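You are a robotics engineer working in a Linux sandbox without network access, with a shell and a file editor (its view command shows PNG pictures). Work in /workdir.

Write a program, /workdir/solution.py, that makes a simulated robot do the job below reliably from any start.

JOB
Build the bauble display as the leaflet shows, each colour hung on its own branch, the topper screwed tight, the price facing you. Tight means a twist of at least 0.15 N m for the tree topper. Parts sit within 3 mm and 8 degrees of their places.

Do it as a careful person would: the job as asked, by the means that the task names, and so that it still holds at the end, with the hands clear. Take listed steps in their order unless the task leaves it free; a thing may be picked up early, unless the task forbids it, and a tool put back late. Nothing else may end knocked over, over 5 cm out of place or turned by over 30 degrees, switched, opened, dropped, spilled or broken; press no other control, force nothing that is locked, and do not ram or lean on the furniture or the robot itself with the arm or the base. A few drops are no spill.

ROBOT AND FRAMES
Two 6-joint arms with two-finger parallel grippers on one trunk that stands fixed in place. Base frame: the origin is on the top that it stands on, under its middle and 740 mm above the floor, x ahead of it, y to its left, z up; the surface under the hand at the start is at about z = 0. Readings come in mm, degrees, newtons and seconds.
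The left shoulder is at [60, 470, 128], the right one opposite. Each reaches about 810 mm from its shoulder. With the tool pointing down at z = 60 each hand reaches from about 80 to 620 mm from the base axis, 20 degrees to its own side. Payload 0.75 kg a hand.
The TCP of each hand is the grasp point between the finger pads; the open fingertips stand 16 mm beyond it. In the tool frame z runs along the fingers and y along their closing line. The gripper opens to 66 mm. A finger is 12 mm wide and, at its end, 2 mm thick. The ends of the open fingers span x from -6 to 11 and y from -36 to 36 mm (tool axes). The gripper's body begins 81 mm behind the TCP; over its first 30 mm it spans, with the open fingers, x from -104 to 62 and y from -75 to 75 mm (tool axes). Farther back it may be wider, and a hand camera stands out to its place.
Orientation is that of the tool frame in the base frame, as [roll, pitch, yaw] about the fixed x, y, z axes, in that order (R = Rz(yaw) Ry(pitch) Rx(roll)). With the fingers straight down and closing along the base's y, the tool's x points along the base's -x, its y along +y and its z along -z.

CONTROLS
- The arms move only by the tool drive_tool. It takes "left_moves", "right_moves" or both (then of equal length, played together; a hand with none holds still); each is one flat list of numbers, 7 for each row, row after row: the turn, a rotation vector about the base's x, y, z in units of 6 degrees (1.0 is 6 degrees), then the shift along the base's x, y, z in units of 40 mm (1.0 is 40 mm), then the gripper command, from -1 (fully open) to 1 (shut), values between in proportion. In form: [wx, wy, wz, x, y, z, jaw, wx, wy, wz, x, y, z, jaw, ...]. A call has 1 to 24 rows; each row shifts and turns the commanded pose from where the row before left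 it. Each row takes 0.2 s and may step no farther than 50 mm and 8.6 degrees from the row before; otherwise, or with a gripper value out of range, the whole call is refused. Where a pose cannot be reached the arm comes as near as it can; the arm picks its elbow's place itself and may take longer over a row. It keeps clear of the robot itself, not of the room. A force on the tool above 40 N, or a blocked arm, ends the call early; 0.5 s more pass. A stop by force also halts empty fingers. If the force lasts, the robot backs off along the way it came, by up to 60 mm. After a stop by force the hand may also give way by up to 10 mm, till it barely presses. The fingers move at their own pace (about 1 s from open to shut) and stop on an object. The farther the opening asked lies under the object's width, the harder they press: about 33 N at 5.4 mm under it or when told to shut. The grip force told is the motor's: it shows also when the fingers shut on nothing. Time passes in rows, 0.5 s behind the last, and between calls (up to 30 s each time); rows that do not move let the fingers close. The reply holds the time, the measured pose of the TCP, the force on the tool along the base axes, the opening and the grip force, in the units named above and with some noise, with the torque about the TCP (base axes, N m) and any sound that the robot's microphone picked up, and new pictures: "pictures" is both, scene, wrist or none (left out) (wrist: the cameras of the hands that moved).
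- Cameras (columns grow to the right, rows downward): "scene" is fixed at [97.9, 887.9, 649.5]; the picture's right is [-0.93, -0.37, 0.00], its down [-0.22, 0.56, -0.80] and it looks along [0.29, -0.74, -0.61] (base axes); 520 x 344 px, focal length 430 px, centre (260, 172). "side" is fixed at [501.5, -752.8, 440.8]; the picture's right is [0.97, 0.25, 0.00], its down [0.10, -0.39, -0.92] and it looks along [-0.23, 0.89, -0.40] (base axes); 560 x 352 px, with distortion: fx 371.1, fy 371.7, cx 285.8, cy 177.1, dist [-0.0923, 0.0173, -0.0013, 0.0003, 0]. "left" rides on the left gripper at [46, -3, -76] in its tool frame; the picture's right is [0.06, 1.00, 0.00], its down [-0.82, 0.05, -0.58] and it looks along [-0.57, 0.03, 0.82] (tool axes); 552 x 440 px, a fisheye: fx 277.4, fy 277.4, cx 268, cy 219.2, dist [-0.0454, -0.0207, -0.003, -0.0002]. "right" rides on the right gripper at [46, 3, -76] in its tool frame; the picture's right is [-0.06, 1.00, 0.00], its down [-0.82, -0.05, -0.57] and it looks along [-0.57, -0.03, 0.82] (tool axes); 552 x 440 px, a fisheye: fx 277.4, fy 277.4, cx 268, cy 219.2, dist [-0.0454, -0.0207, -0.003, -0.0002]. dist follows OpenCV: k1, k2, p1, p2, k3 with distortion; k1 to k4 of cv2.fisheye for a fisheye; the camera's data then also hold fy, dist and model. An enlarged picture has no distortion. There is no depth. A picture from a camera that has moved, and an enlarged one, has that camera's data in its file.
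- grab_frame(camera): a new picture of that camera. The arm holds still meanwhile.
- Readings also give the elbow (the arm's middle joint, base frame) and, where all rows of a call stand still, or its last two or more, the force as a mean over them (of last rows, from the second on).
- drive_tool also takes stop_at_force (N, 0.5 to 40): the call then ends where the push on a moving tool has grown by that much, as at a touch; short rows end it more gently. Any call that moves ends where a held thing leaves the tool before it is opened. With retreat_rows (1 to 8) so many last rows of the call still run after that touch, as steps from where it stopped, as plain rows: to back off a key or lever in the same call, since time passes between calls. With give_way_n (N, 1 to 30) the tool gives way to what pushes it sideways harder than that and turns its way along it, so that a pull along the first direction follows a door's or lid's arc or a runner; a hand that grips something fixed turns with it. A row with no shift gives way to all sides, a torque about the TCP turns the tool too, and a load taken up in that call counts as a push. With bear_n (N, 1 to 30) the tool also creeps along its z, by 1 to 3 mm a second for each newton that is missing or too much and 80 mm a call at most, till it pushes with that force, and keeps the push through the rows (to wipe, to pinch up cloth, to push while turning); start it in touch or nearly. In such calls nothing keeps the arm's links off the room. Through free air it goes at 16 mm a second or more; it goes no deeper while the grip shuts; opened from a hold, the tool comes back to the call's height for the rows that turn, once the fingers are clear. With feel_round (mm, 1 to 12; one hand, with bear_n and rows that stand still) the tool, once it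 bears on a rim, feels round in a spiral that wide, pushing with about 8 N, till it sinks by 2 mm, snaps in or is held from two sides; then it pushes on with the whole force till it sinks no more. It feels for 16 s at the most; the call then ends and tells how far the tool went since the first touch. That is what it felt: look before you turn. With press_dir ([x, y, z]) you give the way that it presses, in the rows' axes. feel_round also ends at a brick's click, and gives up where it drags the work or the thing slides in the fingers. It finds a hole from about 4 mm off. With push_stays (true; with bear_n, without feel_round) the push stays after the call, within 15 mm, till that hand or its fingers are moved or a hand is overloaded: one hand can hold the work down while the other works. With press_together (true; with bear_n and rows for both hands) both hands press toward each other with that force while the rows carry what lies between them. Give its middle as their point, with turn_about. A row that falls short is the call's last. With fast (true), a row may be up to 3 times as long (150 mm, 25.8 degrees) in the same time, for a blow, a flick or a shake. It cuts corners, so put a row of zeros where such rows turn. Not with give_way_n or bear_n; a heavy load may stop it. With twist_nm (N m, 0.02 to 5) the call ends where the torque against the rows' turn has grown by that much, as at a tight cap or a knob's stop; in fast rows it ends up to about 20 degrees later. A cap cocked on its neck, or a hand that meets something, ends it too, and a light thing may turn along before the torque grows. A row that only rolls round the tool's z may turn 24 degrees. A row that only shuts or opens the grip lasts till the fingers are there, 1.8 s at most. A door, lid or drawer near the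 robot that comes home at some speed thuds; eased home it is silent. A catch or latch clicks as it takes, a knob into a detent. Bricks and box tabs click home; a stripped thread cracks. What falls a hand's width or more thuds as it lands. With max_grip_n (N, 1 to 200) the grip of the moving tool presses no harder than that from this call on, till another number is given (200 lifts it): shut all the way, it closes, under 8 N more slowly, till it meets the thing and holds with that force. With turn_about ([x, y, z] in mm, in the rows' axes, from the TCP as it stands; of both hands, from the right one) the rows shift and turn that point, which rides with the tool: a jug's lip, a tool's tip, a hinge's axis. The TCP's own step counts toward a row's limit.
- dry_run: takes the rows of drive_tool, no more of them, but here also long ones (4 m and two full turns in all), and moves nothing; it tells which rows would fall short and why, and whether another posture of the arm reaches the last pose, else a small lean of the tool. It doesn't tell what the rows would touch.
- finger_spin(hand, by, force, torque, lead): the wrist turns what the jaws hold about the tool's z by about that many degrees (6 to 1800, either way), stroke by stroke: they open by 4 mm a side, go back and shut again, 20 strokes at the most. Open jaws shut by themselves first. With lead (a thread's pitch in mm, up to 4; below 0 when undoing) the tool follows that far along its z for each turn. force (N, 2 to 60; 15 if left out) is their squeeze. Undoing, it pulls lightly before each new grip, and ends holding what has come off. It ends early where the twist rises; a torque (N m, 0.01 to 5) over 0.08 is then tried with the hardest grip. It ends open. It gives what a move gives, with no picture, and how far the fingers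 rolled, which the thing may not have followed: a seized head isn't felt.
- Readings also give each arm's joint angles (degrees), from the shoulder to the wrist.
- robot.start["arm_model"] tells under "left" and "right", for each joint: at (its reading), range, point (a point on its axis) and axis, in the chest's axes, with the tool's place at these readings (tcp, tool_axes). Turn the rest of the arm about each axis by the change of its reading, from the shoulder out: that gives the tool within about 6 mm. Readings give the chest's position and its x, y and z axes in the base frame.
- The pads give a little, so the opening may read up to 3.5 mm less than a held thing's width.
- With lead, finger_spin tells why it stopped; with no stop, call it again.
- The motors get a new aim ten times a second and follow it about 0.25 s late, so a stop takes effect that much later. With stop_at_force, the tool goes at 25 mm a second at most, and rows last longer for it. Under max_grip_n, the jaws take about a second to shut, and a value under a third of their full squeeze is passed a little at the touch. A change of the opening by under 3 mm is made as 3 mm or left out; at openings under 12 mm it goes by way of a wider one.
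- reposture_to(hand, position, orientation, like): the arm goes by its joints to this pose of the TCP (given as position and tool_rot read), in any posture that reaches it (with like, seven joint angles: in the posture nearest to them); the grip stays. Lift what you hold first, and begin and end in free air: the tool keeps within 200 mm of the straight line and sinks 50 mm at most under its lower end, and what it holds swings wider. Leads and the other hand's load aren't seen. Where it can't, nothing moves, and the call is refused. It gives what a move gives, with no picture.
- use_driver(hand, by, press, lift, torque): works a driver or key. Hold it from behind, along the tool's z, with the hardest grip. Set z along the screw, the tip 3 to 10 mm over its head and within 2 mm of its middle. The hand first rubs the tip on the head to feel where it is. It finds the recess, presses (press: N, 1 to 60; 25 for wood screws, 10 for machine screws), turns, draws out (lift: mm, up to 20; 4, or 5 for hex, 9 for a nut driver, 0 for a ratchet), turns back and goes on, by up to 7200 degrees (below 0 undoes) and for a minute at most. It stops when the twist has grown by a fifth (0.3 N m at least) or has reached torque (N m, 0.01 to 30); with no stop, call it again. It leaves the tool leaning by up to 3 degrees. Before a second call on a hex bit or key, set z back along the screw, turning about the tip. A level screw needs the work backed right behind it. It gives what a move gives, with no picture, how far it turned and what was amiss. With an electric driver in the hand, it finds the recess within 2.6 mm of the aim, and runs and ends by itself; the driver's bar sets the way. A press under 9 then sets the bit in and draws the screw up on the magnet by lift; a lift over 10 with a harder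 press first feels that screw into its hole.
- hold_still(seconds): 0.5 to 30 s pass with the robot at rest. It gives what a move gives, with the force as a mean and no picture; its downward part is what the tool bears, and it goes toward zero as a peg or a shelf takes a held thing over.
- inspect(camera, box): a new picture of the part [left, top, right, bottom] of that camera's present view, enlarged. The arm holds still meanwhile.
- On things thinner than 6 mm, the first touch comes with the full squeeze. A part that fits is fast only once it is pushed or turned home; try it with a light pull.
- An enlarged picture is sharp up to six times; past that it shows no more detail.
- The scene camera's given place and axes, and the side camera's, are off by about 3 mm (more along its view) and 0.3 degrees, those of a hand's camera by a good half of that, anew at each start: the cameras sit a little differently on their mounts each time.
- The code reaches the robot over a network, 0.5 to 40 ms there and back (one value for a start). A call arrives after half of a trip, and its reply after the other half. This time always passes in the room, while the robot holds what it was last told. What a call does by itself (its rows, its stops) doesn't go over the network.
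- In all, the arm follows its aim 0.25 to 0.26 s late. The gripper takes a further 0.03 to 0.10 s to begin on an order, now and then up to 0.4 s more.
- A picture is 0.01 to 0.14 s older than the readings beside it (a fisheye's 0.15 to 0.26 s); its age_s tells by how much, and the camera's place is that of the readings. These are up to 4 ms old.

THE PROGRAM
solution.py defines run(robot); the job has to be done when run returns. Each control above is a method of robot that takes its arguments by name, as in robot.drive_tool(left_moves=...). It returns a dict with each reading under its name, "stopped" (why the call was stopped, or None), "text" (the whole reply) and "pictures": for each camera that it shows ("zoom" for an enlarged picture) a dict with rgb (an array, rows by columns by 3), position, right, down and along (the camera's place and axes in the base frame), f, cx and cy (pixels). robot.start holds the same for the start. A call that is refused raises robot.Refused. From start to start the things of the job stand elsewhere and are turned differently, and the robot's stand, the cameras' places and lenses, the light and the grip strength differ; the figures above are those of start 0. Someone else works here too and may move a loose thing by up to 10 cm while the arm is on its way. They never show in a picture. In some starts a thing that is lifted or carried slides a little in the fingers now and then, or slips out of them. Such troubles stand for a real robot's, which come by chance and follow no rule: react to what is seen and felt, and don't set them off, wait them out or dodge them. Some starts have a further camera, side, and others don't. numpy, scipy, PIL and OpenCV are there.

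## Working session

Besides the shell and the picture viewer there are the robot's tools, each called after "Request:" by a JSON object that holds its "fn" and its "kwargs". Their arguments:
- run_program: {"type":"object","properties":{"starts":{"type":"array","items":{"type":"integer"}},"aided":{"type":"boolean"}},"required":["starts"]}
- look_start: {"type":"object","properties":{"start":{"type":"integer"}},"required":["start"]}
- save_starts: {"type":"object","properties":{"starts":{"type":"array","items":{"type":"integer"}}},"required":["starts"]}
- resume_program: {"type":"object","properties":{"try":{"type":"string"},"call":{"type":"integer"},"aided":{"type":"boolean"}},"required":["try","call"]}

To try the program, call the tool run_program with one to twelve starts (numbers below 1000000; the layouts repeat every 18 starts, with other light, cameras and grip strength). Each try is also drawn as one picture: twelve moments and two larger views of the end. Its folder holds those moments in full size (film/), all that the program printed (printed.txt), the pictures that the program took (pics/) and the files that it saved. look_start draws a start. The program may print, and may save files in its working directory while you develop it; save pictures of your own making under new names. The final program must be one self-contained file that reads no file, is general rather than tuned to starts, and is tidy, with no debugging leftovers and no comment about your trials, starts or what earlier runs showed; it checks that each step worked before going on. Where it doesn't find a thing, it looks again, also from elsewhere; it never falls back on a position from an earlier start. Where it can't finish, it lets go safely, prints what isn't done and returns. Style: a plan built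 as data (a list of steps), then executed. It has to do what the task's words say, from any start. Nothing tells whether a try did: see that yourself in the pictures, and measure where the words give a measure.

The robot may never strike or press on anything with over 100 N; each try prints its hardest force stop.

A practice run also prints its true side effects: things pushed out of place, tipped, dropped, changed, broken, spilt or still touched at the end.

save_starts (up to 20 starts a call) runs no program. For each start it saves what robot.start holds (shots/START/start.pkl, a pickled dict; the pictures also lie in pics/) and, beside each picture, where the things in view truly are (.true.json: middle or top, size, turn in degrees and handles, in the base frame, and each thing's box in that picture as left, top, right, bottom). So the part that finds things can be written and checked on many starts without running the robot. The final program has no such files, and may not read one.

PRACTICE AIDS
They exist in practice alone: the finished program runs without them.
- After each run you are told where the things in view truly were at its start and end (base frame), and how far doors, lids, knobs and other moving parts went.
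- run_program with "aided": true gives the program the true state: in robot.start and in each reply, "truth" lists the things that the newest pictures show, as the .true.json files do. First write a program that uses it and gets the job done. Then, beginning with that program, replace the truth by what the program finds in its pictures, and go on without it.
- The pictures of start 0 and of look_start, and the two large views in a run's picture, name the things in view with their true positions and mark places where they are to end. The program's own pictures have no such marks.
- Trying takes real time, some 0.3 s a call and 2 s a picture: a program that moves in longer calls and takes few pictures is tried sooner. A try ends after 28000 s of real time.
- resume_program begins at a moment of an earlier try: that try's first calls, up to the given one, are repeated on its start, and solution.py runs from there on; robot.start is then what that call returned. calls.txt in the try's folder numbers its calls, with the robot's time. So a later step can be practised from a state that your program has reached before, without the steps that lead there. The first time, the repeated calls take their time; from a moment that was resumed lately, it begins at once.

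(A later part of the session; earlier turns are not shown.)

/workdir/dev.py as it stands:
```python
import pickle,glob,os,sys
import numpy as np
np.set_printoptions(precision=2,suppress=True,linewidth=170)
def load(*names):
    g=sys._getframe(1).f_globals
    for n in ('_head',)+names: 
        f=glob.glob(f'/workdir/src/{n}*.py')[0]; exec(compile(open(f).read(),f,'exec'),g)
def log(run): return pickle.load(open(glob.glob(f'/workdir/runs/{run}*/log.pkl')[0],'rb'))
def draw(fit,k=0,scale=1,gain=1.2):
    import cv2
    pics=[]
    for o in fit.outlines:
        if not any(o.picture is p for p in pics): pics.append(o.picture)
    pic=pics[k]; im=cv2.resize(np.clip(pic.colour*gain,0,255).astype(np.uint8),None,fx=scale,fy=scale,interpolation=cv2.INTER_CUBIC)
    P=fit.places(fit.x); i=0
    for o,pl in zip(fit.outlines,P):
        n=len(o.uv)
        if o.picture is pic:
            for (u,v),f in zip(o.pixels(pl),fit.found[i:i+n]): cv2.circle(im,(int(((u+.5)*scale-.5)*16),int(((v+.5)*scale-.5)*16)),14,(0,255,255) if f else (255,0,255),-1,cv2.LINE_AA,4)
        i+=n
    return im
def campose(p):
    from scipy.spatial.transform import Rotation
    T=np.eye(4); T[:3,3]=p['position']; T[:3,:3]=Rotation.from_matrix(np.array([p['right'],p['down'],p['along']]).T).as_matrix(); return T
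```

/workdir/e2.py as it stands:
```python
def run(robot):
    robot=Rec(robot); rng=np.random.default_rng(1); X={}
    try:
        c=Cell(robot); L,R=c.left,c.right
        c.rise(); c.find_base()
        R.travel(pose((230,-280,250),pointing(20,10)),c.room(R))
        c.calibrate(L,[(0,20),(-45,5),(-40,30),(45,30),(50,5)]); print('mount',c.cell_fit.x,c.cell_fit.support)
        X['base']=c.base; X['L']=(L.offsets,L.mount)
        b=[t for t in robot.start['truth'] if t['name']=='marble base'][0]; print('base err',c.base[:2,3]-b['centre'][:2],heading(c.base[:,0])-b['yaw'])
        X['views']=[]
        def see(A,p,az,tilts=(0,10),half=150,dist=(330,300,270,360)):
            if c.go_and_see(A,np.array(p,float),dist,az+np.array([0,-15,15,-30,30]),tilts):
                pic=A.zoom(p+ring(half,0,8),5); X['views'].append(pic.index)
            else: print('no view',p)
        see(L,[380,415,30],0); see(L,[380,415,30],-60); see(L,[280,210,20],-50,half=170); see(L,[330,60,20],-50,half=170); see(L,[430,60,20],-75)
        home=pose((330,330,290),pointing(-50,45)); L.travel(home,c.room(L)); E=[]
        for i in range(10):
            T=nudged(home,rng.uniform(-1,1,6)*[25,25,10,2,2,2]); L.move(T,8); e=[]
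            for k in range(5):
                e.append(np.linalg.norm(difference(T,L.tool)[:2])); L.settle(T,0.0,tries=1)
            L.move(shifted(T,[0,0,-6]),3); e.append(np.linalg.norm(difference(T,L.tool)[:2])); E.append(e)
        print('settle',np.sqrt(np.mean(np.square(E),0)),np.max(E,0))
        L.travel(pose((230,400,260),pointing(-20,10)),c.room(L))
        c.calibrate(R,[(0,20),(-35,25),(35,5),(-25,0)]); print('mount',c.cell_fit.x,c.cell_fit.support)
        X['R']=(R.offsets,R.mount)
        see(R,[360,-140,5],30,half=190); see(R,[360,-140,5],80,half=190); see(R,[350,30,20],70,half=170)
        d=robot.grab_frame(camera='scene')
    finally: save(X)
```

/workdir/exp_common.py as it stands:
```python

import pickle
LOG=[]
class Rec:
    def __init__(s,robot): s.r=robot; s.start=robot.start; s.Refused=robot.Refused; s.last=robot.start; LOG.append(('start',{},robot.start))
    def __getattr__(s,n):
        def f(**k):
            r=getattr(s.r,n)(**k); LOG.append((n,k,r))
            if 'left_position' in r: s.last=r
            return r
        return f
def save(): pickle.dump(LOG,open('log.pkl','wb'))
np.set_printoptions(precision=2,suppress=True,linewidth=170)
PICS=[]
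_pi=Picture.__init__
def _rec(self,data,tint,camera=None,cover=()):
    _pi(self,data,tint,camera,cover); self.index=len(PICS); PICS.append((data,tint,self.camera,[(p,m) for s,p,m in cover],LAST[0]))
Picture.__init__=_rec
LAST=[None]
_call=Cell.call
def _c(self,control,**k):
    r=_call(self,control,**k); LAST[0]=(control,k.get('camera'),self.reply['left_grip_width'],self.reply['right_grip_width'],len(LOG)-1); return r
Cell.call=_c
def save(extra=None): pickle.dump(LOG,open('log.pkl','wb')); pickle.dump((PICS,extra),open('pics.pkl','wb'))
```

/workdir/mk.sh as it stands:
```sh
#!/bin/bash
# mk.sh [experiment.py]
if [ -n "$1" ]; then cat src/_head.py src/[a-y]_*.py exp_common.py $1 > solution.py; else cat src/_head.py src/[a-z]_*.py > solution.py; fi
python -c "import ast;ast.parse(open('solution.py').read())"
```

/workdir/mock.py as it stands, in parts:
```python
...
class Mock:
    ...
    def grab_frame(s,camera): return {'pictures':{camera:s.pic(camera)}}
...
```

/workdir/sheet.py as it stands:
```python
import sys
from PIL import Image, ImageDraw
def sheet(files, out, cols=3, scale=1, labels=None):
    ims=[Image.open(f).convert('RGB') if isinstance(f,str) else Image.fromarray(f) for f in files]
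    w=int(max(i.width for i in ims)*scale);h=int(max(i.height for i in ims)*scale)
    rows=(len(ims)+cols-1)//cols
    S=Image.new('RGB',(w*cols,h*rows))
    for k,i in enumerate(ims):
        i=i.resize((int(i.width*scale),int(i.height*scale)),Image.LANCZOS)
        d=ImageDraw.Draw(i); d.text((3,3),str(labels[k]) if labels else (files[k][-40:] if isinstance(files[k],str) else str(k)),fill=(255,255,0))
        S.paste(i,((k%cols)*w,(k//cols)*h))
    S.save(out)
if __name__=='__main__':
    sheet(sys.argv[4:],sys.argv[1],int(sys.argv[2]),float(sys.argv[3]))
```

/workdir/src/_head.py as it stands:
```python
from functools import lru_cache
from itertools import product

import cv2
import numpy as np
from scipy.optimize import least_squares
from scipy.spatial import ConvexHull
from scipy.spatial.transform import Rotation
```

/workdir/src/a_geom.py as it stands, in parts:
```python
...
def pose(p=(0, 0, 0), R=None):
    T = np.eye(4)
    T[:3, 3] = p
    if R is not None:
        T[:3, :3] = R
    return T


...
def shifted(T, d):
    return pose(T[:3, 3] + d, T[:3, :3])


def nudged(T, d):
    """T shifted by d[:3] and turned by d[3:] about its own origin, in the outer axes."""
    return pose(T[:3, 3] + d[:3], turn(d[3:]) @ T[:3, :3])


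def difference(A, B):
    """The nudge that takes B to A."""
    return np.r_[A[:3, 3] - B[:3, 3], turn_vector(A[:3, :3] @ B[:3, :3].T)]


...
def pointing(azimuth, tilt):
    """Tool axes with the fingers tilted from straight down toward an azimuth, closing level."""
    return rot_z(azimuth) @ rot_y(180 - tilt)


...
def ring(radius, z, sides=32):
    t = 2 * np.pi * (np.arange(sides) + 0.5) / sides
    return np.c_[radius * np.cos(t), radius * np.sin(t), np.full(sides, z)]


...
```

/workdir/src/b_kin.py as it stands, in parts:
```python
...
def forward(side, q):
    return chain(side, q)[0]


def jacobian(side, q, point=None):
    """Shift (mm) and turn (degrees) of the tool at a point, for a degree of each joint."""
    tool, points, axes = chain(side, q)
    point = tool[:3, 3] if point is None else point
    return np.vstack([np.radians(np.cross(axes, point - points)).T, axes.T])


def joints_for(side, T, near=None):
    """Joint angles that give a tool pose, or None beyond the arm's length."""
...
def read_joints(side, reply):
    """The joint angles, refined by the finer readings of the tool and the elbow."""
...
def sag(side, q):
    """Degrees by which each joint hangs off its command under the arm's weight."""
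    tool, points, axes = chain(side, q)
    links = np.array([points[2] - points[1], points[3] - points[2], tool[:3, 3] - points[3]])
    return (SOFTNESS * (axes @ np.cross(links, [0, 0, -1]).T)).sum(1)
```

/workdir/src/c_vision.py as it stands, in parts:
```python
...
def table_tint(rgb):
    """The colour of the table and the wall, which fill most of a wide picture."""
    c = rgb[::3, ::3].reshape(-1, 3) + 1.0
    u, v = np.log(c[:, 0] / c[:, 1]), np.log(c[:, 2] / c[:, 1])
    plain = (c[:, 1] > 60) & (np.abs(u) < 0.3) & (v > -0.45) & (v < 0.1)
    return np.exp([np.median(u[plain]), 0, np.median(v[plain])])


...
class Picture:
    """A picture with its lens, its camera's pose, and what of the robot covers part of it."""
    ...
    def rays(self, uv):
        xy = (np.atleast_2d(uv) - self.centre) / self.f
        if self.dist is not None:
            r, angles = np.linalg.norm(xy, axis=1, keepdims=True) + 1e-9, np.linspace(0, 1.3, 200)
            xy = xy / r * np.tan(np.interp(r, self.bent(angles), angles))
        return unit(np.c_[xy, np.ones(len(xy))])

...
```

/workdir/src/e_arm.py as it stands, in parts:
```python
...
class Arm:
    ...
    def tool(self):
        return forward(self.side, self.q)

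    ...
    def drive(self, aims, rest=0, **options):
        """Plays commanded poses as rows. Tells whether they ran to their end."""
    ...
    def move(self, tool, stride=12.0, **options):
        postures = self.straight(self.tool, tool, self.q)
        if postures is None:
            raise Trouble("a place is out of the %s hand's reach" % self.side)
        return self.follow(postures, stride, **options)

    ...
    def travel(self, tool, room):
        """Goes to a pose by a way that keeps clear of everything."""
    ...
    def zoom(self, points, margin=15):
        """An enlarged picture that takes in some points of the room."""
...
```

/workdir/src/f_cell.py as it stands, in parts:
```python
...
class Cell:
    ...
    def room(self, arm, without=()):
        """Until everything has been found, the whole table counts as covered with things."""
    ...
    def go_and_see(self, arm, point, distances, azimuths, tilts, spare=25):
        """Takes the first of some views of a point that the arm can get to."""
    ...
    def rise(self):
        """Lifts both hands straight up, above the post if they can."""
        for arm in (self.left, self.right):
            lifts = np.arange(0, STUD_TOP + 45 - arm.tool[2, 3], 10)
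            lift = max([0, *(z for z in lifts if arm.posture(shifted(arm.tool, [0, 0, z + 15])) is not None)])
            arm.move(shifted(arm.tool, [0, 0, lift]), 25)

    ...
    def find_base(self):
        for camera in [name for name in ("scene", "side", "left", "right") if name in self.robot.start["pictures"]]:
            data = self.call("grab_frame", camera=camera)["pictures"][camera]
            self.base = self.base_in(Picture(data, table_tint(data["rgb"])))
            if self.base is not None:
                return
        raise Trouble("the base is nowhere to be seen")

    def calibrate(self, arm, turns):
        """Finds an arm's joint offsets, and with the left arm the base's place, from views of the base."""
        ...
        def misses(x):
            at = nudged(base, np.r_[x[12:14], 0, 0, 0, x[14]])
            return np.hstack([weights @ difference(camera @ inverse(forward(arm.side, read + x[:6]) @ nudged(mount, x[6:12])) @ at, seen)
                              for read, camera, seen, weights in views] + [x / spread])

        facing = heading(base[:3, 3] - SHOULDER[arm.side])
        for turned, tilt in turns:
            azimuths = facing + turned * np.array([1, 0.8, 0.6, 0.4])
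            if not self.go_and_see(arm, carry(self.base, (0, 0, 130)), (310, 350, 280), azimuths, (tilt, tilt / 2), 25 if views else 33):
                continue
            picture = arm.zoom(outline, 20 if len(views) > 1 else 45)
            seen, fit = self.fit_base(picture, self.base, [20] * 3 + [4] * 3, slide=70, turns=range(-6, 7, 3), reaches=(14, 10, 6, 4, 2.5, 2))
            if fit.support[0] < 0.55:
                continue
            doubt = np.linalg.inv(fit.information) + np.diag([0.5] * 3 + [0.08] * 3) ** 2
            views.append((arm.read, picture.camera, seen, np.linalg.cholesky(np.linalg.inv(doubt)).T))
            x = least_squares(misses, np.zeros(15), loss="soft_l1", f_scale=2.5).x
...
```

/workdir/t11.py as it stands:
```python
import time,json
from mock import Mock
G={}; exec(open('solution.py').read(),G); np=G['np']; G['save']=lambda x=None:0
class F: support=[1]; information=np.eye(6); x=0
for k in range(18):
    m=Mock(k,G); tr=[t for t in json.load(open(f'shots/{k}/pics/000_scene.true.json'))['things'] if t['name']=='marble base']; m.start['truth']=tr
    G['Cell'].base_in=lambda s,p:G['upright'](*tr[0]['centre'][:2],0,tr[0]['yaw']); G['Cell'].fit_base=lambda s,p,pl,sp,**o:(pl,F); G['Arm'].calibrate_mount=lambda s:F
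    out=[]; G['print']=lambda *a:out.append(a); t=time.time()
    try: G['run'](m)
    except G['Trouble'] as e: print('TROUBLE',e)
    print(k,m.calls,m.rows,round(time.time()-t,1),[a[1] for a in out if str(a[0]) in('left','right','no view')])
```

Request:
{"fn": "run_program", "kwargs": {"starts": [0,6]}}

```text
start 0: the program crashed; ended at 18 s after 15 calls; force stops 0; side effects: none; picture: runs/009_start0/film.png
truly, at the start (base frame, mm): marble base middle [373.0, 154.0, 141.0], turned -82.0 degrees; long sleeve middle [444.0, -2.0, 38.0], turned -101.0 degrees; longest branch middle [346.0, -242.0, 7.0], turned 13.0 degrees; hooked bauble middle [256.0, 486.0, 47.0], turned -98.0 degrees; hooked bauble middle [307.0, 418.0, 47.0], turned -98.0 degrees; hooked bauble middle [299.0, 359.0, 47.0], turned -98.0 degrees; hooked bauble middle [434.0, 462.0, 47.0], turned -98.0 degrees; short sleeve middle [158.0, 228.0, 18.0], turned -79.0 degrees; long branch middle [376.0, -155.0, 7.0], turned -4.0 degrees; hooked bauble middle [240.0, 367.0, 47.0], turned -98.0 degrees; hooked bauble middle [375.0, 470.0, 47.0], turned -98.0 degrees; short sleeve middle [355.0, 278.0, 18.0], turned -93.0 degrees; short branch middle [357.0, -102.0, 7.0], turned -1.0 degrees; hooked bauble middle [315.0, 478.0, 47.0], turned -98.0 degrees; hooked bauble middle [359.0, 351.0, 47.0], turned -98.0 degrees; short sleeve middle [401.0, 270.0, 18.0], turned -54.0 degrees
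truly, at the end (base frame, mm): marble base middle [373.0, 154.0, 141.0], turned -82.0 degrees; long sleeve middle [444.0, -2.0, 38.0], turned -101.0 degrees; longest branch middle [346.0, -242.0, 7.0], turned 13.0 degrees; hooked bauble middle [256.0, 486.0, 47.0], turned -98.0 degrees; hooked bauble middle [307.0, 418.0, 47.0], turned -98.0 degrees; hooked bauble middle [299.0, 359.0, 47.0], turned -98.0 degrees; hooked bauble middle [434.0, 462.0, 47.0], turned -98.0 degrees; short sleeve middle [158.0, 228.0, 18.0], turned -79.0 degrees; long branch middle [376.0, -155.0, 7.0], turned -4.0 degrees; hooked bauble middle [240.0, 367.0, 47.0], turned -98.0 degrees; hooked bauble middle [375.0, 470.0, 47.0], turned -98.0 degrees; short sleeve middle [355.0, 278.0, 18.0], turned -93.0 degrees; short branch middle [357.0, -102.0, 7.0], turned -1.0 degrees; hooked bauble middle [315.0, 478.0, 47.0], turned -98.0 degrees; hooked bauble middle [359.0, 351.0, 47.0], turned -98.0 degrees; short sleeve middle [401.0, 270.0, 18.0], turned -54.0 degrees
left 0 0.95 [-24.44  10.08 -13.78  -0.28   4.59   2.9 ] 0.4
left -45 0.93 [-11.3    1.14   6.55  -0.99   0.92  -2.05] 0.7
left -40 0.92 [ 3.09 -1.62  1.09 -0.75  0.2   0.66] 0.9
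left 45 0.95 [ 0.73 -5.43  3.26 -0.78 -0.97 -0.41] 1.5
left 50 0.95 [ 0.12 -0.56 -0.4  -0.07 -0.05 -0.08] 1.4
[-3.19  0.29 -0.03  4.37 -3.46 -1.19 -0.96 -0.23  0.45 -0.13  0.35  0.01  6.04 -1.47 -1.47]
mount [-2.02  1.49 -0.41] [np.float64(0.47337278106508873)]
Traceback (most recent call last):
  File "solution.py", line 943, in run
    b=[t for t in robot.start['truth'] if t['name']=='marble base'][0]; print('base err',c.base[:2,3]-b['centre'][:2],heading(c.base[:,0])-b['yaw'])
                  ~~~~~~~~~~~^^^^^^^^^
KeyError: 'truth'

start 6: the program crashed; ended at 19 s after 16 calls; force stops 0; side effects: none; picture: runs/009_start6/film.png
truly, at the start (base frame, mm): marble base middle [402.0, 157.0, 141.0], turned -81.0 degrees; long sleeve middle [486.0, 24.0, 38.0], turned -92.0 degrees; longest branch middle [389.0, -252.0, 7.0], turned 4.0 degrees; hooked bauble middle [246.0, 486.0, 47.0], turned -95.0 degrees; hooked bauble middle [300.0, 421.0, 47.0], turned -95.0 degrees; hooked bauble middle [295.0, 361.0, 47.0], turned -95.0 degrees; hooked bauble middle [425.0, 469.0, 47.0], turned -95.0 degrees; short sleeve middle [189.0, 267.0, 18.0], turned -98.0 degrees; long branch middle [282.0, -151.0, 7.0], turned -3.0 degrees; hooked bauble middle [235.0, 367.0, 47.0], turned -95.0 degrees; hooked bauble middle [366.0, 475.0, 47.0], turned -95.0 degrees; short sleeve middle [262.0, 287.0, 18.0], turned -95.0 degrees; short branch middle [365.0, -105.0, 7.0], turned 0.0 degrees; hooked bauble middle [306.0, 480.0, 47.0], turned -95.0 degrees; hooked bauble middle [354.0, 355.0, 47.0], turned -95.0 degrees; short sleeve middle [214.0, 170.0, 18.0], turned -93.0 degrees
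truly, at the end (base frame, mm): marble base middle [402.0, 157.0, 141.0], turned -81.0 degrees; long sleeve middle [486.0, 24.0, 38.0], turned -92.0 degrees; longest branch middle [389.0, -252.0, 7.0], turned 4.0 degrees; hooked bauble middle [246.0, 486.0, 47.0], turned -95.0 degrees; hooked bauble middle [300.0, 421.0, 47.0], turned -95.0 degrees; hooked bauble middle [295.0, 361.0, 47.0], turned -95.0 degrees; hooked bauble middle [425.0, 469.0, 47.0], turned -95.0 degrees; short sleeve middle [189.0, 267.0, 18.0], turned -98.0 degrees; long branch middle [282.0, -151.0, 7.0], turned -3.0 degrees; hooked bauble middle [235.0, 367.0, 47.0], turned -95.0 degrees; hooked bauble middle [366.0, 475.0, 47.0], turned -95.0 degrees; short sleeve middle [262.0, 287.0, 18.0], turned -95.0 degrees; short branch middle [365.0, -105.0, 7.0], turned 0.0 degrees; hooked bauble middle [306.0, 480.0, 47.0], turned -95.0 degrees; hooked bauble middle [354.0, 355.0, 47.0], turned -95.0 degrees; short sleeve middle [214.0, 170.0, 18.0], turned -93.0 degrees
left 0 0.95 [ 3.19 -1.17 -0.87  1.01 -1.54 -1.99] 0.2
left -45 0.94 [-4.3   3.86  2.32  0.15  0.32 -0.47] 0.4
left -40 0.95 [ 2.73 -1.18  1.2  -0.51  0.12  0.85] 0.8
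left 45 0.94 [ 1.1  -0.62  2.08 -0.38 -0.51  0.39] 1.0
left 50 0.95 [ 0.42  0.37 -0.79  0.1   0.23  0.09] 1.0
[ 0.99  0.08 -0.08 -1.24  0.12 -0.97 -0.22  0.26 -0.13  0.1  -0.01 -0.02  0.64 -2.11  0.85]
mount [ 0.06 -0.58  1.05] [np.float64(0.514792899408284)]
Traceback (most recent call last):
  File "solution.py", line 943, in run
    b=[t for t in robot.start['truth'] if t['name']=='marble base'][0]; print('base err',c.base[:2,3]-b['centre'][:2],heading(c.base[:,0])-b['yaw'])
                  ~~~~~~~~~~~^^^^^^^^^
KeyError: 'truth'
```

```bash
cd /workdir; sed -i 's/(310, 350, 280), azimuths/(310, 350, 280, 400), azimuths/' src/f_cell.py; sed -i "/robot.start\['truth'\]/c\        print('base',c.base[:2,3],heading(c.base[:,0]))" e2.py;  sed -i 's/(35,5),(-25,0)\]/(35,5),(30,35)]/' e2.py; ./mk.sh e2.py; python t11.py | cut -d'[' -f2 | sort | uniq -c
```

```text
     18 0, -45, -40, 45, 50, 0, -35, 30]
```

Request:
{"fn": "run_program", "kwargs": {"starts": [0,6]}}

```text
start 0: the program ran to its end; ended at 116 s after 111 calls; force stops 0; side effects: none; picture: runs/010_start0/film.png
truly, at the start (base frame, mm): marble base middle [373.0, 154.0, 141.0], turned -82.0 degrees; long sleeve middle [444.0, -2.0, 38.0], turned -101.0 degrees; longest branch middle [346.0, -242.0, 7.0], turned 13.0 degrees; hooked bauble middle [256.0, 486.0, 47.0], turned -98.0 degrees; hooked bauble middle [307.0, 418.0, 47.0], turned -98.0 degrees; hooked bauble middle [299.0, 359.0, 47.0], turned -98.0 degrees; hooked bauble middle [434.0, 462.0, 47.0], turned -98.0 degrees; short sleeve middle [158.0, 228.0, 18.0], turned -79.0 degrees; long branch middle [376.0, -155.0, 7.0], turned -4.0 degrees; hooked bauble middle [240.0, 367.0, 47.0], turned -98.0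 degrees; hooked bauble middle [375.0, 470.0, 47.0], turned -98.0 degrees; short sleeve middle [355.0, 278.0, 18.0], turned -93.0 degrees; short branch middle [357.0, -102.0, 7.0], turned -1.0 degrees; hooked bauble middle [315.0, 478.0, 47.0], turned -98.0 degrees; hooked bauble middle [359.0, 351.0, 47.0], turned -98.0 degrees; short sleeve middle [401.0, 270.0, 18.0], turned -54.0 degrees
truly, at the end (base frame, mm): marble base middle [373.0, 154.0, 141.0], turned -82.0 degrees; long sleeve middle [444.0, -2.0, 38.0], turned -101.0 degrees; longest branch middle [346.0, -242.0, 7.0], turned 13.0 degrees; hooked bauble middle [256.0, 486.0, 47.0], turned -98.0 degrees; hooked bauble middle [307.0, 418.0, 47.0], turned -98.0 degrees; hooked bauble middle [299.0, 359.0, 47.0], turned -98.0 degrees; hooked bauble middle [434.0, 462.0, 47.0], turned -98.0 degrees; short sleeve middle [158.0, 228.0, 18.0], turned -79.0 degrees; long branch middle [376.0, -155.0, 7.0], turned -4.0 degrees; hooked bauble middle [240.0, 367.0, 47.0], turned -98.0 degrees; hooked bauble middle [375.0, 470.0, 47.0], turned -98.0 degrees; short sleeve middle [355.0, 278.0, 18.0], turned -93.0 degrees; short branch middle [357.0, -102.0, 7.0], turned -1.0 degrees; hooked bauble middle [315.0, 478.0, 47.0], turned -98.0 degrees; hooked bauble middle [359.0, 351.0, 47.0], turned -98.0 degrees; short sleeve middle [401.0, 270.0, 18.0], turned -54.0 degrees
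left 0 0.95 [-23.5    8.73 -14.37  -0.5    4.38   2.86] 0.4
left -45 0.93 [-11.49   1.19   7.67  -1.18   1.04  -2.43] 0.7
left -40 0.91 [-0.18 -2.11  0.51 -0.7   0.52  0.66] 0.9
left 45 0.94 [ 1.02 -5.45  4.54 -0.71 -1.07 -0.4 ] 1.5
left 50 0.95 [-0.88  0.23 -0.67  0.01  0.19  0.02] 1.5
[-3.17  0.31  0.02  4.39 -3.47 -1.17 -1.03 -0.19  0.23 -0.05  0.37  0.01  6.2  -1.63 -1.48]
mount [-2.02  1.49 -0.41] [np.float64(0.47337278106508873)]
base [375.49 145.95] -83.65894022614265
settle [1.13 0.96 0.91 0.98 1.17 1.08] [2.03 1.44 1.57 1.72 1.88 1.83]
right 0 0.94 [ 1.55 27.01 12.24  2.8  -0.94  0.35] 0.2
right -35 0.82 [ 1.32 -3.39  1.63  0.29 -0.65 -0.17] 0.7
right 30 0.93 [-0.49 -4.86 -2.52 -0.48  0.16  0.29] 1.0
[-0.95 -0.65  1.03  0.19  2.07 -0.98 -0.09  0.27  0.41  0.3   0.24 -0.02  0.07 -0.93  0.06]
mount [-0.63  1.15 -2.77] [np.float64(0.4146341463414634)]

start 6: the program ran to its end; ended at 115 s after 112 calls; force stops 0; side effects: none; picture: runs/010_start6/film.png
truly, at the start (base frame, mm): marble base middle [402.0, 157.0, 141.0], turned -81.0 degrees; long sleeve middle [486.0, 24.0, 38.0], turned -92.0 degrees; longest branch middle [389.0, -252.0, 7.0], turned 4.0 degrees; hooked bauble middle [246.0, 486.0, 47.0], turned -95.0 degrees; hooked bauble middle [300.0, 421.0, 47.0], turned -95.0 degrees; hooked bauble middle [295.0, 361.0, 47.0], turned -95.0 degrees; hooked bauble middle [425.0, 469.0, 47.0], turned -95.0 degrees; short sleeve middle [189.0, 267.0, 18.0], turned -98.0 degrees; long branch middle [282.0, -151.0, 7.0], turned -3.0 degrees; hooked bauble middle [235.0, 367.0, 47.0], turned -95.0 degrees; hooked bauble middle [366.0, 475.0, 47.0], turned -95.0 degrees; short sleeve middle [262.0, 287.0, 18.0], turned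 -95.0 degrees; short branch middle [365.0, -105.0, 7.0], turned 0.0 degrees; hooked bauble middle [306.0, 480.0, 47.0], turned -95.0 degrees; hooked bauble middle [354.0, 355.0, 47.0], turned -95.0 degrees; short sleeve middle [214.0, 170.0, 18.0], turned -93.0 degrees
truly, at the end (base frame, mm): marble base middle [402.0, 157.0, 141.0], turned -81.0 degrees; long sleeve middle [486.0, 24.0, 38.0], turned -92.0 degrees; longest branch middle [389.0, -252.0, 7.0], turned 4.0 degrees; hooked bauble middle [246.0, 486.0, 47.0], turned -95.0 degrees; hooked bauble middle [300.0, 421.0, 47.0], turned -95.0 degrees; hooked bauble middle [295.0, 361.0, 47.0], turned -95.0 degrees; hooked bauble middle [425.0, 469.0, 47.0], turned -95.0 degrees; short sleeve middle [189.0, 267.0, 18.0], turned -98.0 degrees; long branch middle [282.0, -151.0, 7.0], turned -3.0 degrees; hooked bauble middle [235.0, 367.0, 47.0], turned -95.0 degrees; hooked bauble middle [366.0, 475.0, 47.0], turned -95.0 degrees; short sleeve middle [262.0, 287.0, 18.0], turned -95.0 degrees; short branch middle [365.0, -105.0, 7.0], turned 0.0 degrees; hooked bauble middle [306.0, 480.0, 47.0], turned -95.0 degrees; hooked bauble middle [354.0, 355.0, 47.0], turned -95.0 degrees; short sleeve middle [214.0, 170.0, 18.0], turned -93.0 degrees
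left 0 0.95 [ 2.92 -0.44 -0.88  1.18 -1.56 -2.11] 0.2
left -45 0.95 [-4.49  5.9   2.88  0.26  0.45 -0.33] 0.7
left -40 0.96 [ 3.84 -1.18  1.49 -0.73 -0.04  0.77] 1.0
left 45 0.95 [ 1.14 -1.09  1.91 -0.74 -0.71  0.53] 1.2
left 50 0.96 [ 2.19 -0.71 -1.27 -0.06  0.08 -0.11] 1.2
[ 0.84  0.15 -0.13 -1.21  0.14 -1.23 -0.49 -0.06  0.1  -0.02 -0.07  0.    0.95 -2.33  1.12]
mount [ 0.07 -0.57  1.01] [np.float64(0.514792899408284)]
base [405.45 158.06] -80.2198163464864
settle [1.14 1.28 1.04 0.99 1.13 1.14] [2.18 2.24 1.69 2.08 1.73 1.54]
right 0 0.95 [-6.58 -1.98 -3.04  0.95  2.35 -3.68] 0.3
right -35 0.89 [ 1.22 -3.69 -2.73 -0.19 -0.16 -0.76] 0.7
right 30 0.82 [ 1.69 -4.83  3.21  0.55 -0.19 -0.47] 1.0
[ 0.69  0.36 -0.76 -1.97 -0.36 -3.56 -0.11 -0.65  0.35 -0.36  0.31  0.02 -0.85 -0.55 -0.06]
mount [-0.77  2.42  1.31] [np.float64(0.48520710059171596)]
```

```bash
cd /workdir; cat >> dev.py <<'E'
def pics(run):
    import sys
    G=sys._getframe(1).f_globals
    P,X=pickle.load(open(glob.glob(f'/workdir/runs/{run}*/pics.pkl')[0],'rb'))
    class Lazy:
        def __init__(s): s.c={}; s.raw=P
        def __len__(s): return len(P)
        def __getitem__(s,i):
            if i not in s.c:
                d,t,c,cov,last=P[i]; w=last and last[2 if last[1]=='left' else 3]
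                s.c[i]=G['Picture'](d,t,c,[(G['fingers'](round(w)).shapes,p,m) for p,m in cov[:1]])
            return s.c[i]
    return Lazy(),X
E
cat > t12.py <<'E'
from dev import *
load('a_','b_','c_','d_')
from sheet import sheet
P,X=pics('010_start0')
sheet([P.raw[i][0]['rgb'] for i in X['views']],'v/a.png',4,0.8,[f"{i} f={P[i].f:.0f}" for i in X['views']])
E
python t12.py
```

```text
(no output)
```

View /workdir/v/a.png

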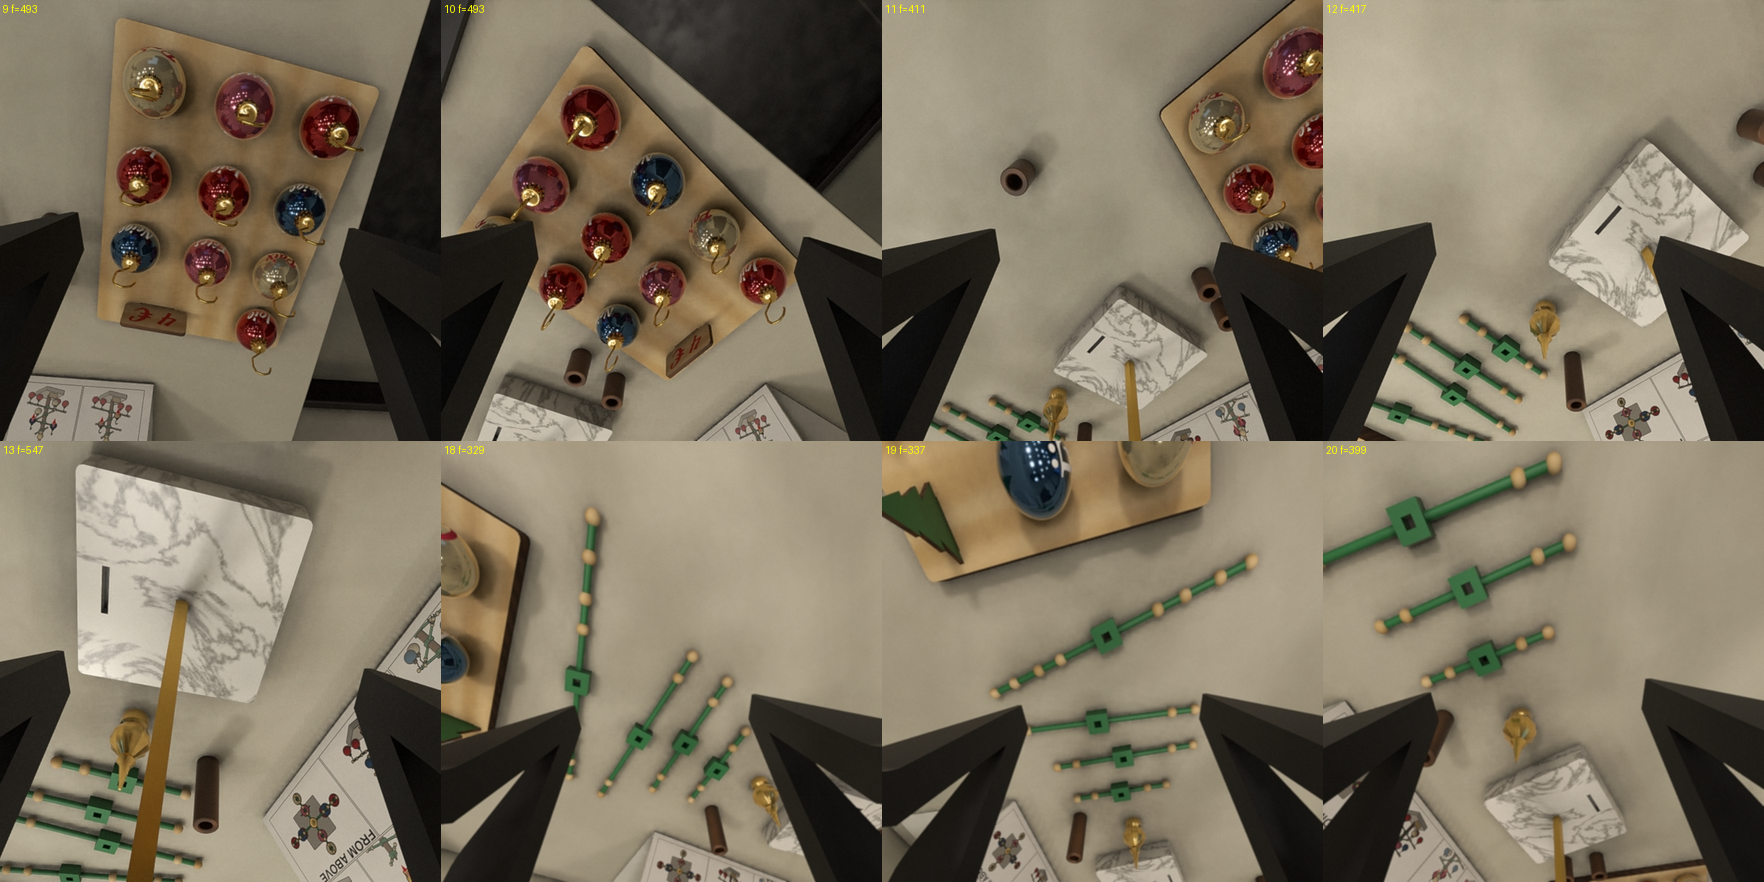

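```bash
cd /workdir; cat > t12.py <<'E'
from dev import *
load('a_','b_','c_','d_')
P,X=pics('010_start0')
def at(i,uv,z):
    p=P[i]; d=p.camera[:3,:3]@p.rays(np.array(uv)/.8)[0]; return p.camera[:3,3]+d*(z-p.camera[2,3])/d[2]
print(at(13,(130,742-441),28),at(20,(1519-1323,726-441),28),at(9,(153,320),25),at(10,(690-441,350),25))
print([at(19,(u-882,v-441),7) for u,v in ((1106,636),(1097,721),(1122,756),(1120,792))])
print([at(9,uv,27) for uv in ((154,83),(245,105),(331,127),(257,330))])
print('leaflet',at(13,(264,815-441),0),at(13,(360,688-441),0),at(9,(153,384),0),at(9,(20,374),0))
E
python t12.py
```

```text
[366.05  18.58  28.  ] [368.25  13.96  28.  ] [436.26 357.76  25.  ] [437.95 356.65  25.  ]
[array([ 342.37, -251.84,    7.  ]), array([ 375.37, -167.14,    7.  ]), array([ 357.92, -113.3 ,    7.  ]), array([373.76, -55.95,   7.  ])]
[array([246.93, 365.17,  27.  ]), array([256.06, 424.35,  27.  ]), array([265.93, 483.73,  27.  ]), array([440.93, 453.62,  27.  ])]
leaflet [523.45 -66.91   0.  ] [533.24 111.95   0.  ] [543.76 350.8    0.  ] [536.31 206.07   0.  ]
```

```bash
cd /workdir; cat > e3.py <<'E'
def run(robot):
    robot=Rec(robot); rng=np.random.default_rng(1); X={}
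    try:
        c=Cell(robot); L,R=c.left,c.right
        c.rise(); c.find_base()
        R.travel(pose((230,-280,250),pointing(20,10)),c.room(R))
        c.calibrate(L,[(0,20),(-45,5),(-40,30),(45,30),(50,5)])
        X['base']=c.base; X['views']=[]
        def see(A,p,az,tilts=(0,10),half=150,dist=(330,300,270,360),spare=8):
            if c.go_and_see(A,np.array(p,float),dist,az+np.array([0,-15,15,-30,30]),tilts,spare):
                pic=A.zoom(np.array(p)+np.vstack([ring(half,0,8),[[0,0,half],[0,0,-half]]]),2); X['views'].append(pic.index)
            else: print('no view',p)
        global TALLEST
        TALLEST=80
        for az in (-50,0,40): see(L,[437,357,25],az,(15,25),35,(170,200))
        TALLEST=20
        for az in (0,-40,30): see(L,[247,365,48],az,(42,35),42,(170,200))
        TALLEST=90
        home=pose((330,330,290),pointing(-50,45)); L.travel(home,c.room(L))
        def lat(T): return difference(T,L.tool)[:2]
        for mode in ('S1','S2','S3','S4'):
          E=[]
          for i in range(8):
            T=nudged(home,rng.uniform(-1,1,6)*[25,25,10,2,2,2]); L.move(shifted(T,[0,0,8]),8); L.move(T,3); e=[np.linalg.norm(lat(T))]
            for k in range(5):
                d=np.r_[lat(T),0,0,0,0]
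                if mode=='S1': L.drive([nudged(L.aim,d)])
                if mode=='S4': L.drive([nudged(L.aim,d*.5)])
                if mode=='S2':
                    J=jacobian('left',L.q)[:2,3:5]; dq=np.linalg.solve(J,d[:2]); cq=joints_for('left',L.aim,L.q); cq[3:5]+=dq; L.drive([forward('left',cq)])
                if mode=='S3':
                    L.aim=nudged(L.aim,-.5*d); L.move(shifted(T,[0,0,8]),8); L.move(T,3)
                e.append(np.linalg.norm(lat(T)))
            d0=lat(T); L.drive([shifted(L.aim,[0,0,-2*k]) for k in (1,2,3)]); e.append(np.linalg.norm(lat(T)-d0)); e.append(L.tool[2,3]-T[2,3]); E.append(e)
          print(mode,np.sqrt(np.mean(np.square(E),0)),np.max(E,0))
        L.travel(pose((230,400,260),pointing(-20,10)),c.room(L))
        c.calibrate(R,[(0,20),(-35,25),(35,5),(30,35)])
        TALLEST=78
        for az in (30,70,110): see(R,[367,16,35],az,(25,35),42,(180,210))
        TALLEST=40
        for p,h in (([342,-252,7],145),([375,-167,7],120),([358,-113,7],95),([374,-56,7],70)): see(R,p,85,(0,),h,(h*2.2,h*2.6))
        see(R,[375,-167,7],50,(10,),25,(140,160))
        for cam in ('scene','side'):
            d=robot.grab_frame(camera=cam)['pictures'][cam]; X['views'].append(Picture(d,table_tint(d['rgb'])).index)
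    finally: save(X)
E
./mk.sh e3.py; sed -i 's/for k in range(18)/for k in (map(int,sys.argv[1:]) if sys.argv[1:] else range(18))/; s/import time,json/import time,json,sys/' t11.py; python t11.py 0
```

```text
0 331 989 1.8 [0, -45, -40, 45, 50, 0, -35, 30, [375, -167, 7]]
```

Request:
{"fn": "run_program", "kwargs": {"starts": [0]}}

```text
start 0: the program crashed; ended at 228 s after 116 calls; force stops 0; side effects: none; picture: runs/011_start0/film.png
truly, at the start (base frame, mm): marble base middle [373.0, 154.0, 141.0], turned -82.0 degrees; long sleeve middle [444.0, -2.0, 38.0], turned -101.0 degrees; longest branch middle [346.0, -242.0, 7.0], turned 13.0 degrees; hooked bauble middle [256.0, 486.0, 47.0], turned -98.0 degrees; hooked bauble middle [307.0, 418.0, 47.0], turned -98.0 degrees; hooked bauble middle [299.0, 359.0, 47.0], turned -98.0 degrees; hooked bauble middle [434.0, 462.0, 47.0], turned -98.0 degrees; short sleeve middle [158.0, 228.0, 18.0], turned -79.0 degrees; long branch middle [376.0, -155.0, 7.0], turned -4.0 degrees; hooked bauble middle [240.0, 367.0, 47.0], turned -98.0 degrees; hooked bauble middle [375.0, 470.0, 47.0], turned -98.0 degrees; short sleeve middle [355.0, 278.0, 18.0], turned -93.0 degrees; short branch middle [357.0, -102.0, 7.0], turned -1.0 degrees; hooked bauble middle [315.0, 478.0, 47.0], turned -98.0 degrees; hooked bauble middle [359.0, 351.0, 47.0], turned -98.0 degrees; short sleeve middle [401.0, 270.0, 18.0], turned -54.0 degrees
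truly, at the end (base frame, mm): marble base middle [373.0, 154.0, 141.0], turned -82.0 degrees; long sleeve middle [444.0, -2.0, 38.0], turned -101.0 degrees; longest branch middle [346.0, -242.0, 7.0], turned 13.0 degrees; hooked bauble middle [256.0, 486.0, 47.0], turned -98.0 degrees; hooked bauble middle [307.0, 418.0, 47.0], turned -98.0 degrees; hooked bauble middle [299.0, 359.0, 47.0], turned -98.0 degrees; hooked bauble middle [434.0, 462.0, 47.0], turned -98.0 degrees; short sleeve middle [158.0, 228.0, 18.0], turned -79.0 degrees; long branch middle [376.0, -155.0, 7.0], turned -4.0 degrees; hooked bauble middle [240.0, 367.0, 47.0], turned -98.0 degrees; hooked bauble middle [375.0, 470.0, 47.0], turned -98.0 degrees; short sleeve middle [355.0, 278.0, 18.0], turned -93.0 degrees; short branch middle [357.0, -102.0, 7.0], turned -1.0 degrees; hooked bauble middle [315.0, 478.0, 47.0], turned -98.0 degrees; hooked bauble middle [359.0, 351.0, 47.0], turned -98.0 degrees; short sleeve middle [401.0, 270.0, 18.0], turned -54.0 degrees
left 0 0.94 [-22.47   7.24 -14.37  -0.83   4.17   2.92] 0.4
left -45 0.94 [-14.76   2.7    7.3   -1.06   1.4   -2.74] 0.8
left -40 0.93 [ 0.69 -1.68  0.46 -0.34  0.68  0.76] 0.9
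left 45 0.93 [ 0.11 -4.36  3.47 -0.55 -0.77  0.06] 1.3
left 50 0.96 [-1.19  0.45 -0.22  0.15  0.07  0.01] 1.3
[-3.21  0.07  0.2   4.42 -3.49 -1.08 -1.01  0.06 -0.2  -0.06  0.48 -0.01  5.08 -0.53 -1.51]
S1 [36.12  3.57  1.22  1.38  1.29  1.24  1.01 48.24] [ 37.12   4.65   1.62   1.77   1.63   1.75   2.02 -45.99]
Traceback (most recent call last):
  File "solution.py", line 964, in run
    J=jacobian('left',L.q)[:2,3:5]; dq=np.linalg.solve(J,d[:2]); cq=joints_for('left',L.aim,L.q); cq[3:5]+=dq; L.drive([forward('left',cq)])
                                                                                                               ~~~~~~~^^^^^^^^^^^^^^^^^^^^^^
  File "solution.py", line 714, in drive
    reply = self.cell.call("drive_tool", **{self.side + "_moves": rows}, **options)
  File "solution.py", line 932, in _c
    r=_call(self,control,**k); LAST[0]=(control,k.get('camera'),self.reply['left_grip_width'],self.reply['right_grip_width'],len(LOG)-1); return r
  File "solution.py", line 817, in call
    reply = getattr(self.robot, control)(**arguments)
  File "solution.py", line 918, in f
    r=getattr(s.r,n)(**k); LOG.append((n,k,r))
Refused: row 1 steps farther than a row can; nothing moved
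```

```bash
cd /workdir; cat > t7.py <<'E'
from dev import *
load('a_','b_')
L=log(sys.argv[1]); s='left'; q=read_joints(s,L[0][2]); aim=forward(s,q-sag(s,q)); k1=0
for i,(n,k,r) in enumerate(L[1:45]):
    if n!='drive_tool' or s+'_moves' not in k: continue
    M=np.array(k[s+'_moves']).reshape(-1,7)
    for m in M: aim=nudged(aim,np.r_[m[3:6]*40,m[:3]*6])
    qn=read_joints(s,r); d=difference(aim,forward(s,qn))
    if i>12: print(i,len(M),np.array(r['left_position']).round(),qn.round(),d.round(1),r['stopped'],[(x,r[x]) for x in r if x not in L[0][2] and x not in('stopped','text') and 'allow' not in x])
E
python t7.py 011 | cut -c1-330 | head -20
```

```text
13 6 [253. 145. 315.] [-59.   8.  64.   0. 110. -64.] [ 0.6  0.1  7.  -0.7 -0.5  0. ] None []
15 4 [225. 134. 332.] [-62.   3.  66.  -3. 105. -64.] [-4.4  5.2 14.7 -2.2 -1.  -0.1] None []
16 16 [377. 415. 109.] [ -1.  -7. 123. -18.  57.  54.] [ 1.   2.  10.2 -0.3 -1.9  0.2] None []
18 3 [363. 418. 147.] [  0.  -9. 118. -17.  70.  55.] [ 2.   2.8 14.3 -0.3 -1.8 -0. ] None []
19 12 [352. 362. 106.] [-22. -10. 126.   4.  54. -29.] [-0.1  0.2  7.3 -0.6 -1.4  0.1] None []
21 4 [326. 347. 126.] [-22. -18. 130.  -6.  54. -20.] [-2.1  2.   8.2 -0.9 -1.3 -0. ] None []
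22 12 [373. 317. 104.] [-32.   3. 112.  12.  66. -81.] [ 3.1 -0.6  6.4 -0.3 -1.1  0.1] None []
24 11 [174. 361.  84.] [ -87.  -28.  153.   35.   72. -116.] [-3.9 24.7 -8.  -2.2 -6.6 -8.5] None [('left hand out of reach, approached as far as the arm can', "row 8 (row 8: the arm would meet the robot's body; short by 4.0 mm and 1.0 degrees)")]
26 19 [172. 370.  84.] [-70. -24. 147.  21.  75. -94.] [ 16.9  29.4  10.3 -24.4 -14.9 -58.5] None [('left hand out of reach, approached as far as the arm can', "row 3 (row 3: the arm would meet the robot's body; short by 8.0 mm and 3.0 degrees)")]
28 15 [172. 370.  84.] [-69. -23. 146.  21.  75. -94.] [  7.2 -28.6  -4.4  -2.  -25.8  13.4] None [('left hand out of reach, approached as far as the arm can', "row 1 (row 1: the arm would meet the robot's body; short by 4.0 mm and 7.0 degrees)")]
30 23 [172. 371.  84.] [-69. -23. 146.  21.  75. -94.] [152.7 -38.2 223.5 -28.8 -23.4 -70.4] None [('left hand out of reach, approached as far as the arm can', "row 1 (row 1: the arm would meet the robot's body; short by 4.0 mm and 7.0 degrees)")]
31 24 [172. 371.  84.] [-69. -23. 146.  21.  75. -94.] [ 40.3  -3.9  54.2  -8.2  -5.  -17.2] None [('left hand out of reach, approached as far as the arm can', "row 1 (row 1: the arm would meet the robot's body; short by 27.0 mm and 8.0 degrees)")]
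32 24 [227. 362. 151.] [-56. -39. 142.  25.  69. -57.] [ 40.6  -3.1  56.7  -8.5  -4.6 -17.5] None []
33 24 [276. 354. 219.] [-31. -43. 134.   3.  57.  -5.] [ 39.4  -0.4  60.7  -8.3  -5.8 -17.5] None []
34 5 [288. 354. 240.] [-22. -43. 131.  -7.  56.  12.] [ 40.8  -0.1  59.8  -7.6  -5.5 -17.6] None []
35 24 [266. 353. 201.] [-38. -43. 136.  12.  58. -19.] [ 40.4  -1.4  62.   -8.3  -5.9 -17.9] None []
36 23 [288. 354. 232.] [-22. -44. 133.  -8.  55.  13.] [ 40.7  -0.3  59.3  -7.1  -5.6 -17.8] None []
37 1 [322. 357. 234.] [-16. -37. 129. -13.  52.  21.] [ 42.2  -0.1  58.   -7.2  -5.4 -17.5] None []
38 1 [325. 357. 234.] [-16. -36. 129. -13.  52.  21.] [ 41.2   0.3  58.   -7.1  -5.5 -17.6] None []
39 1 [326. 358. 234.] [-16. -36. 129. -13.  52.  21.] [ 39.8  -0.   58.2  -7.1  -5.5 -17.6] None []
```

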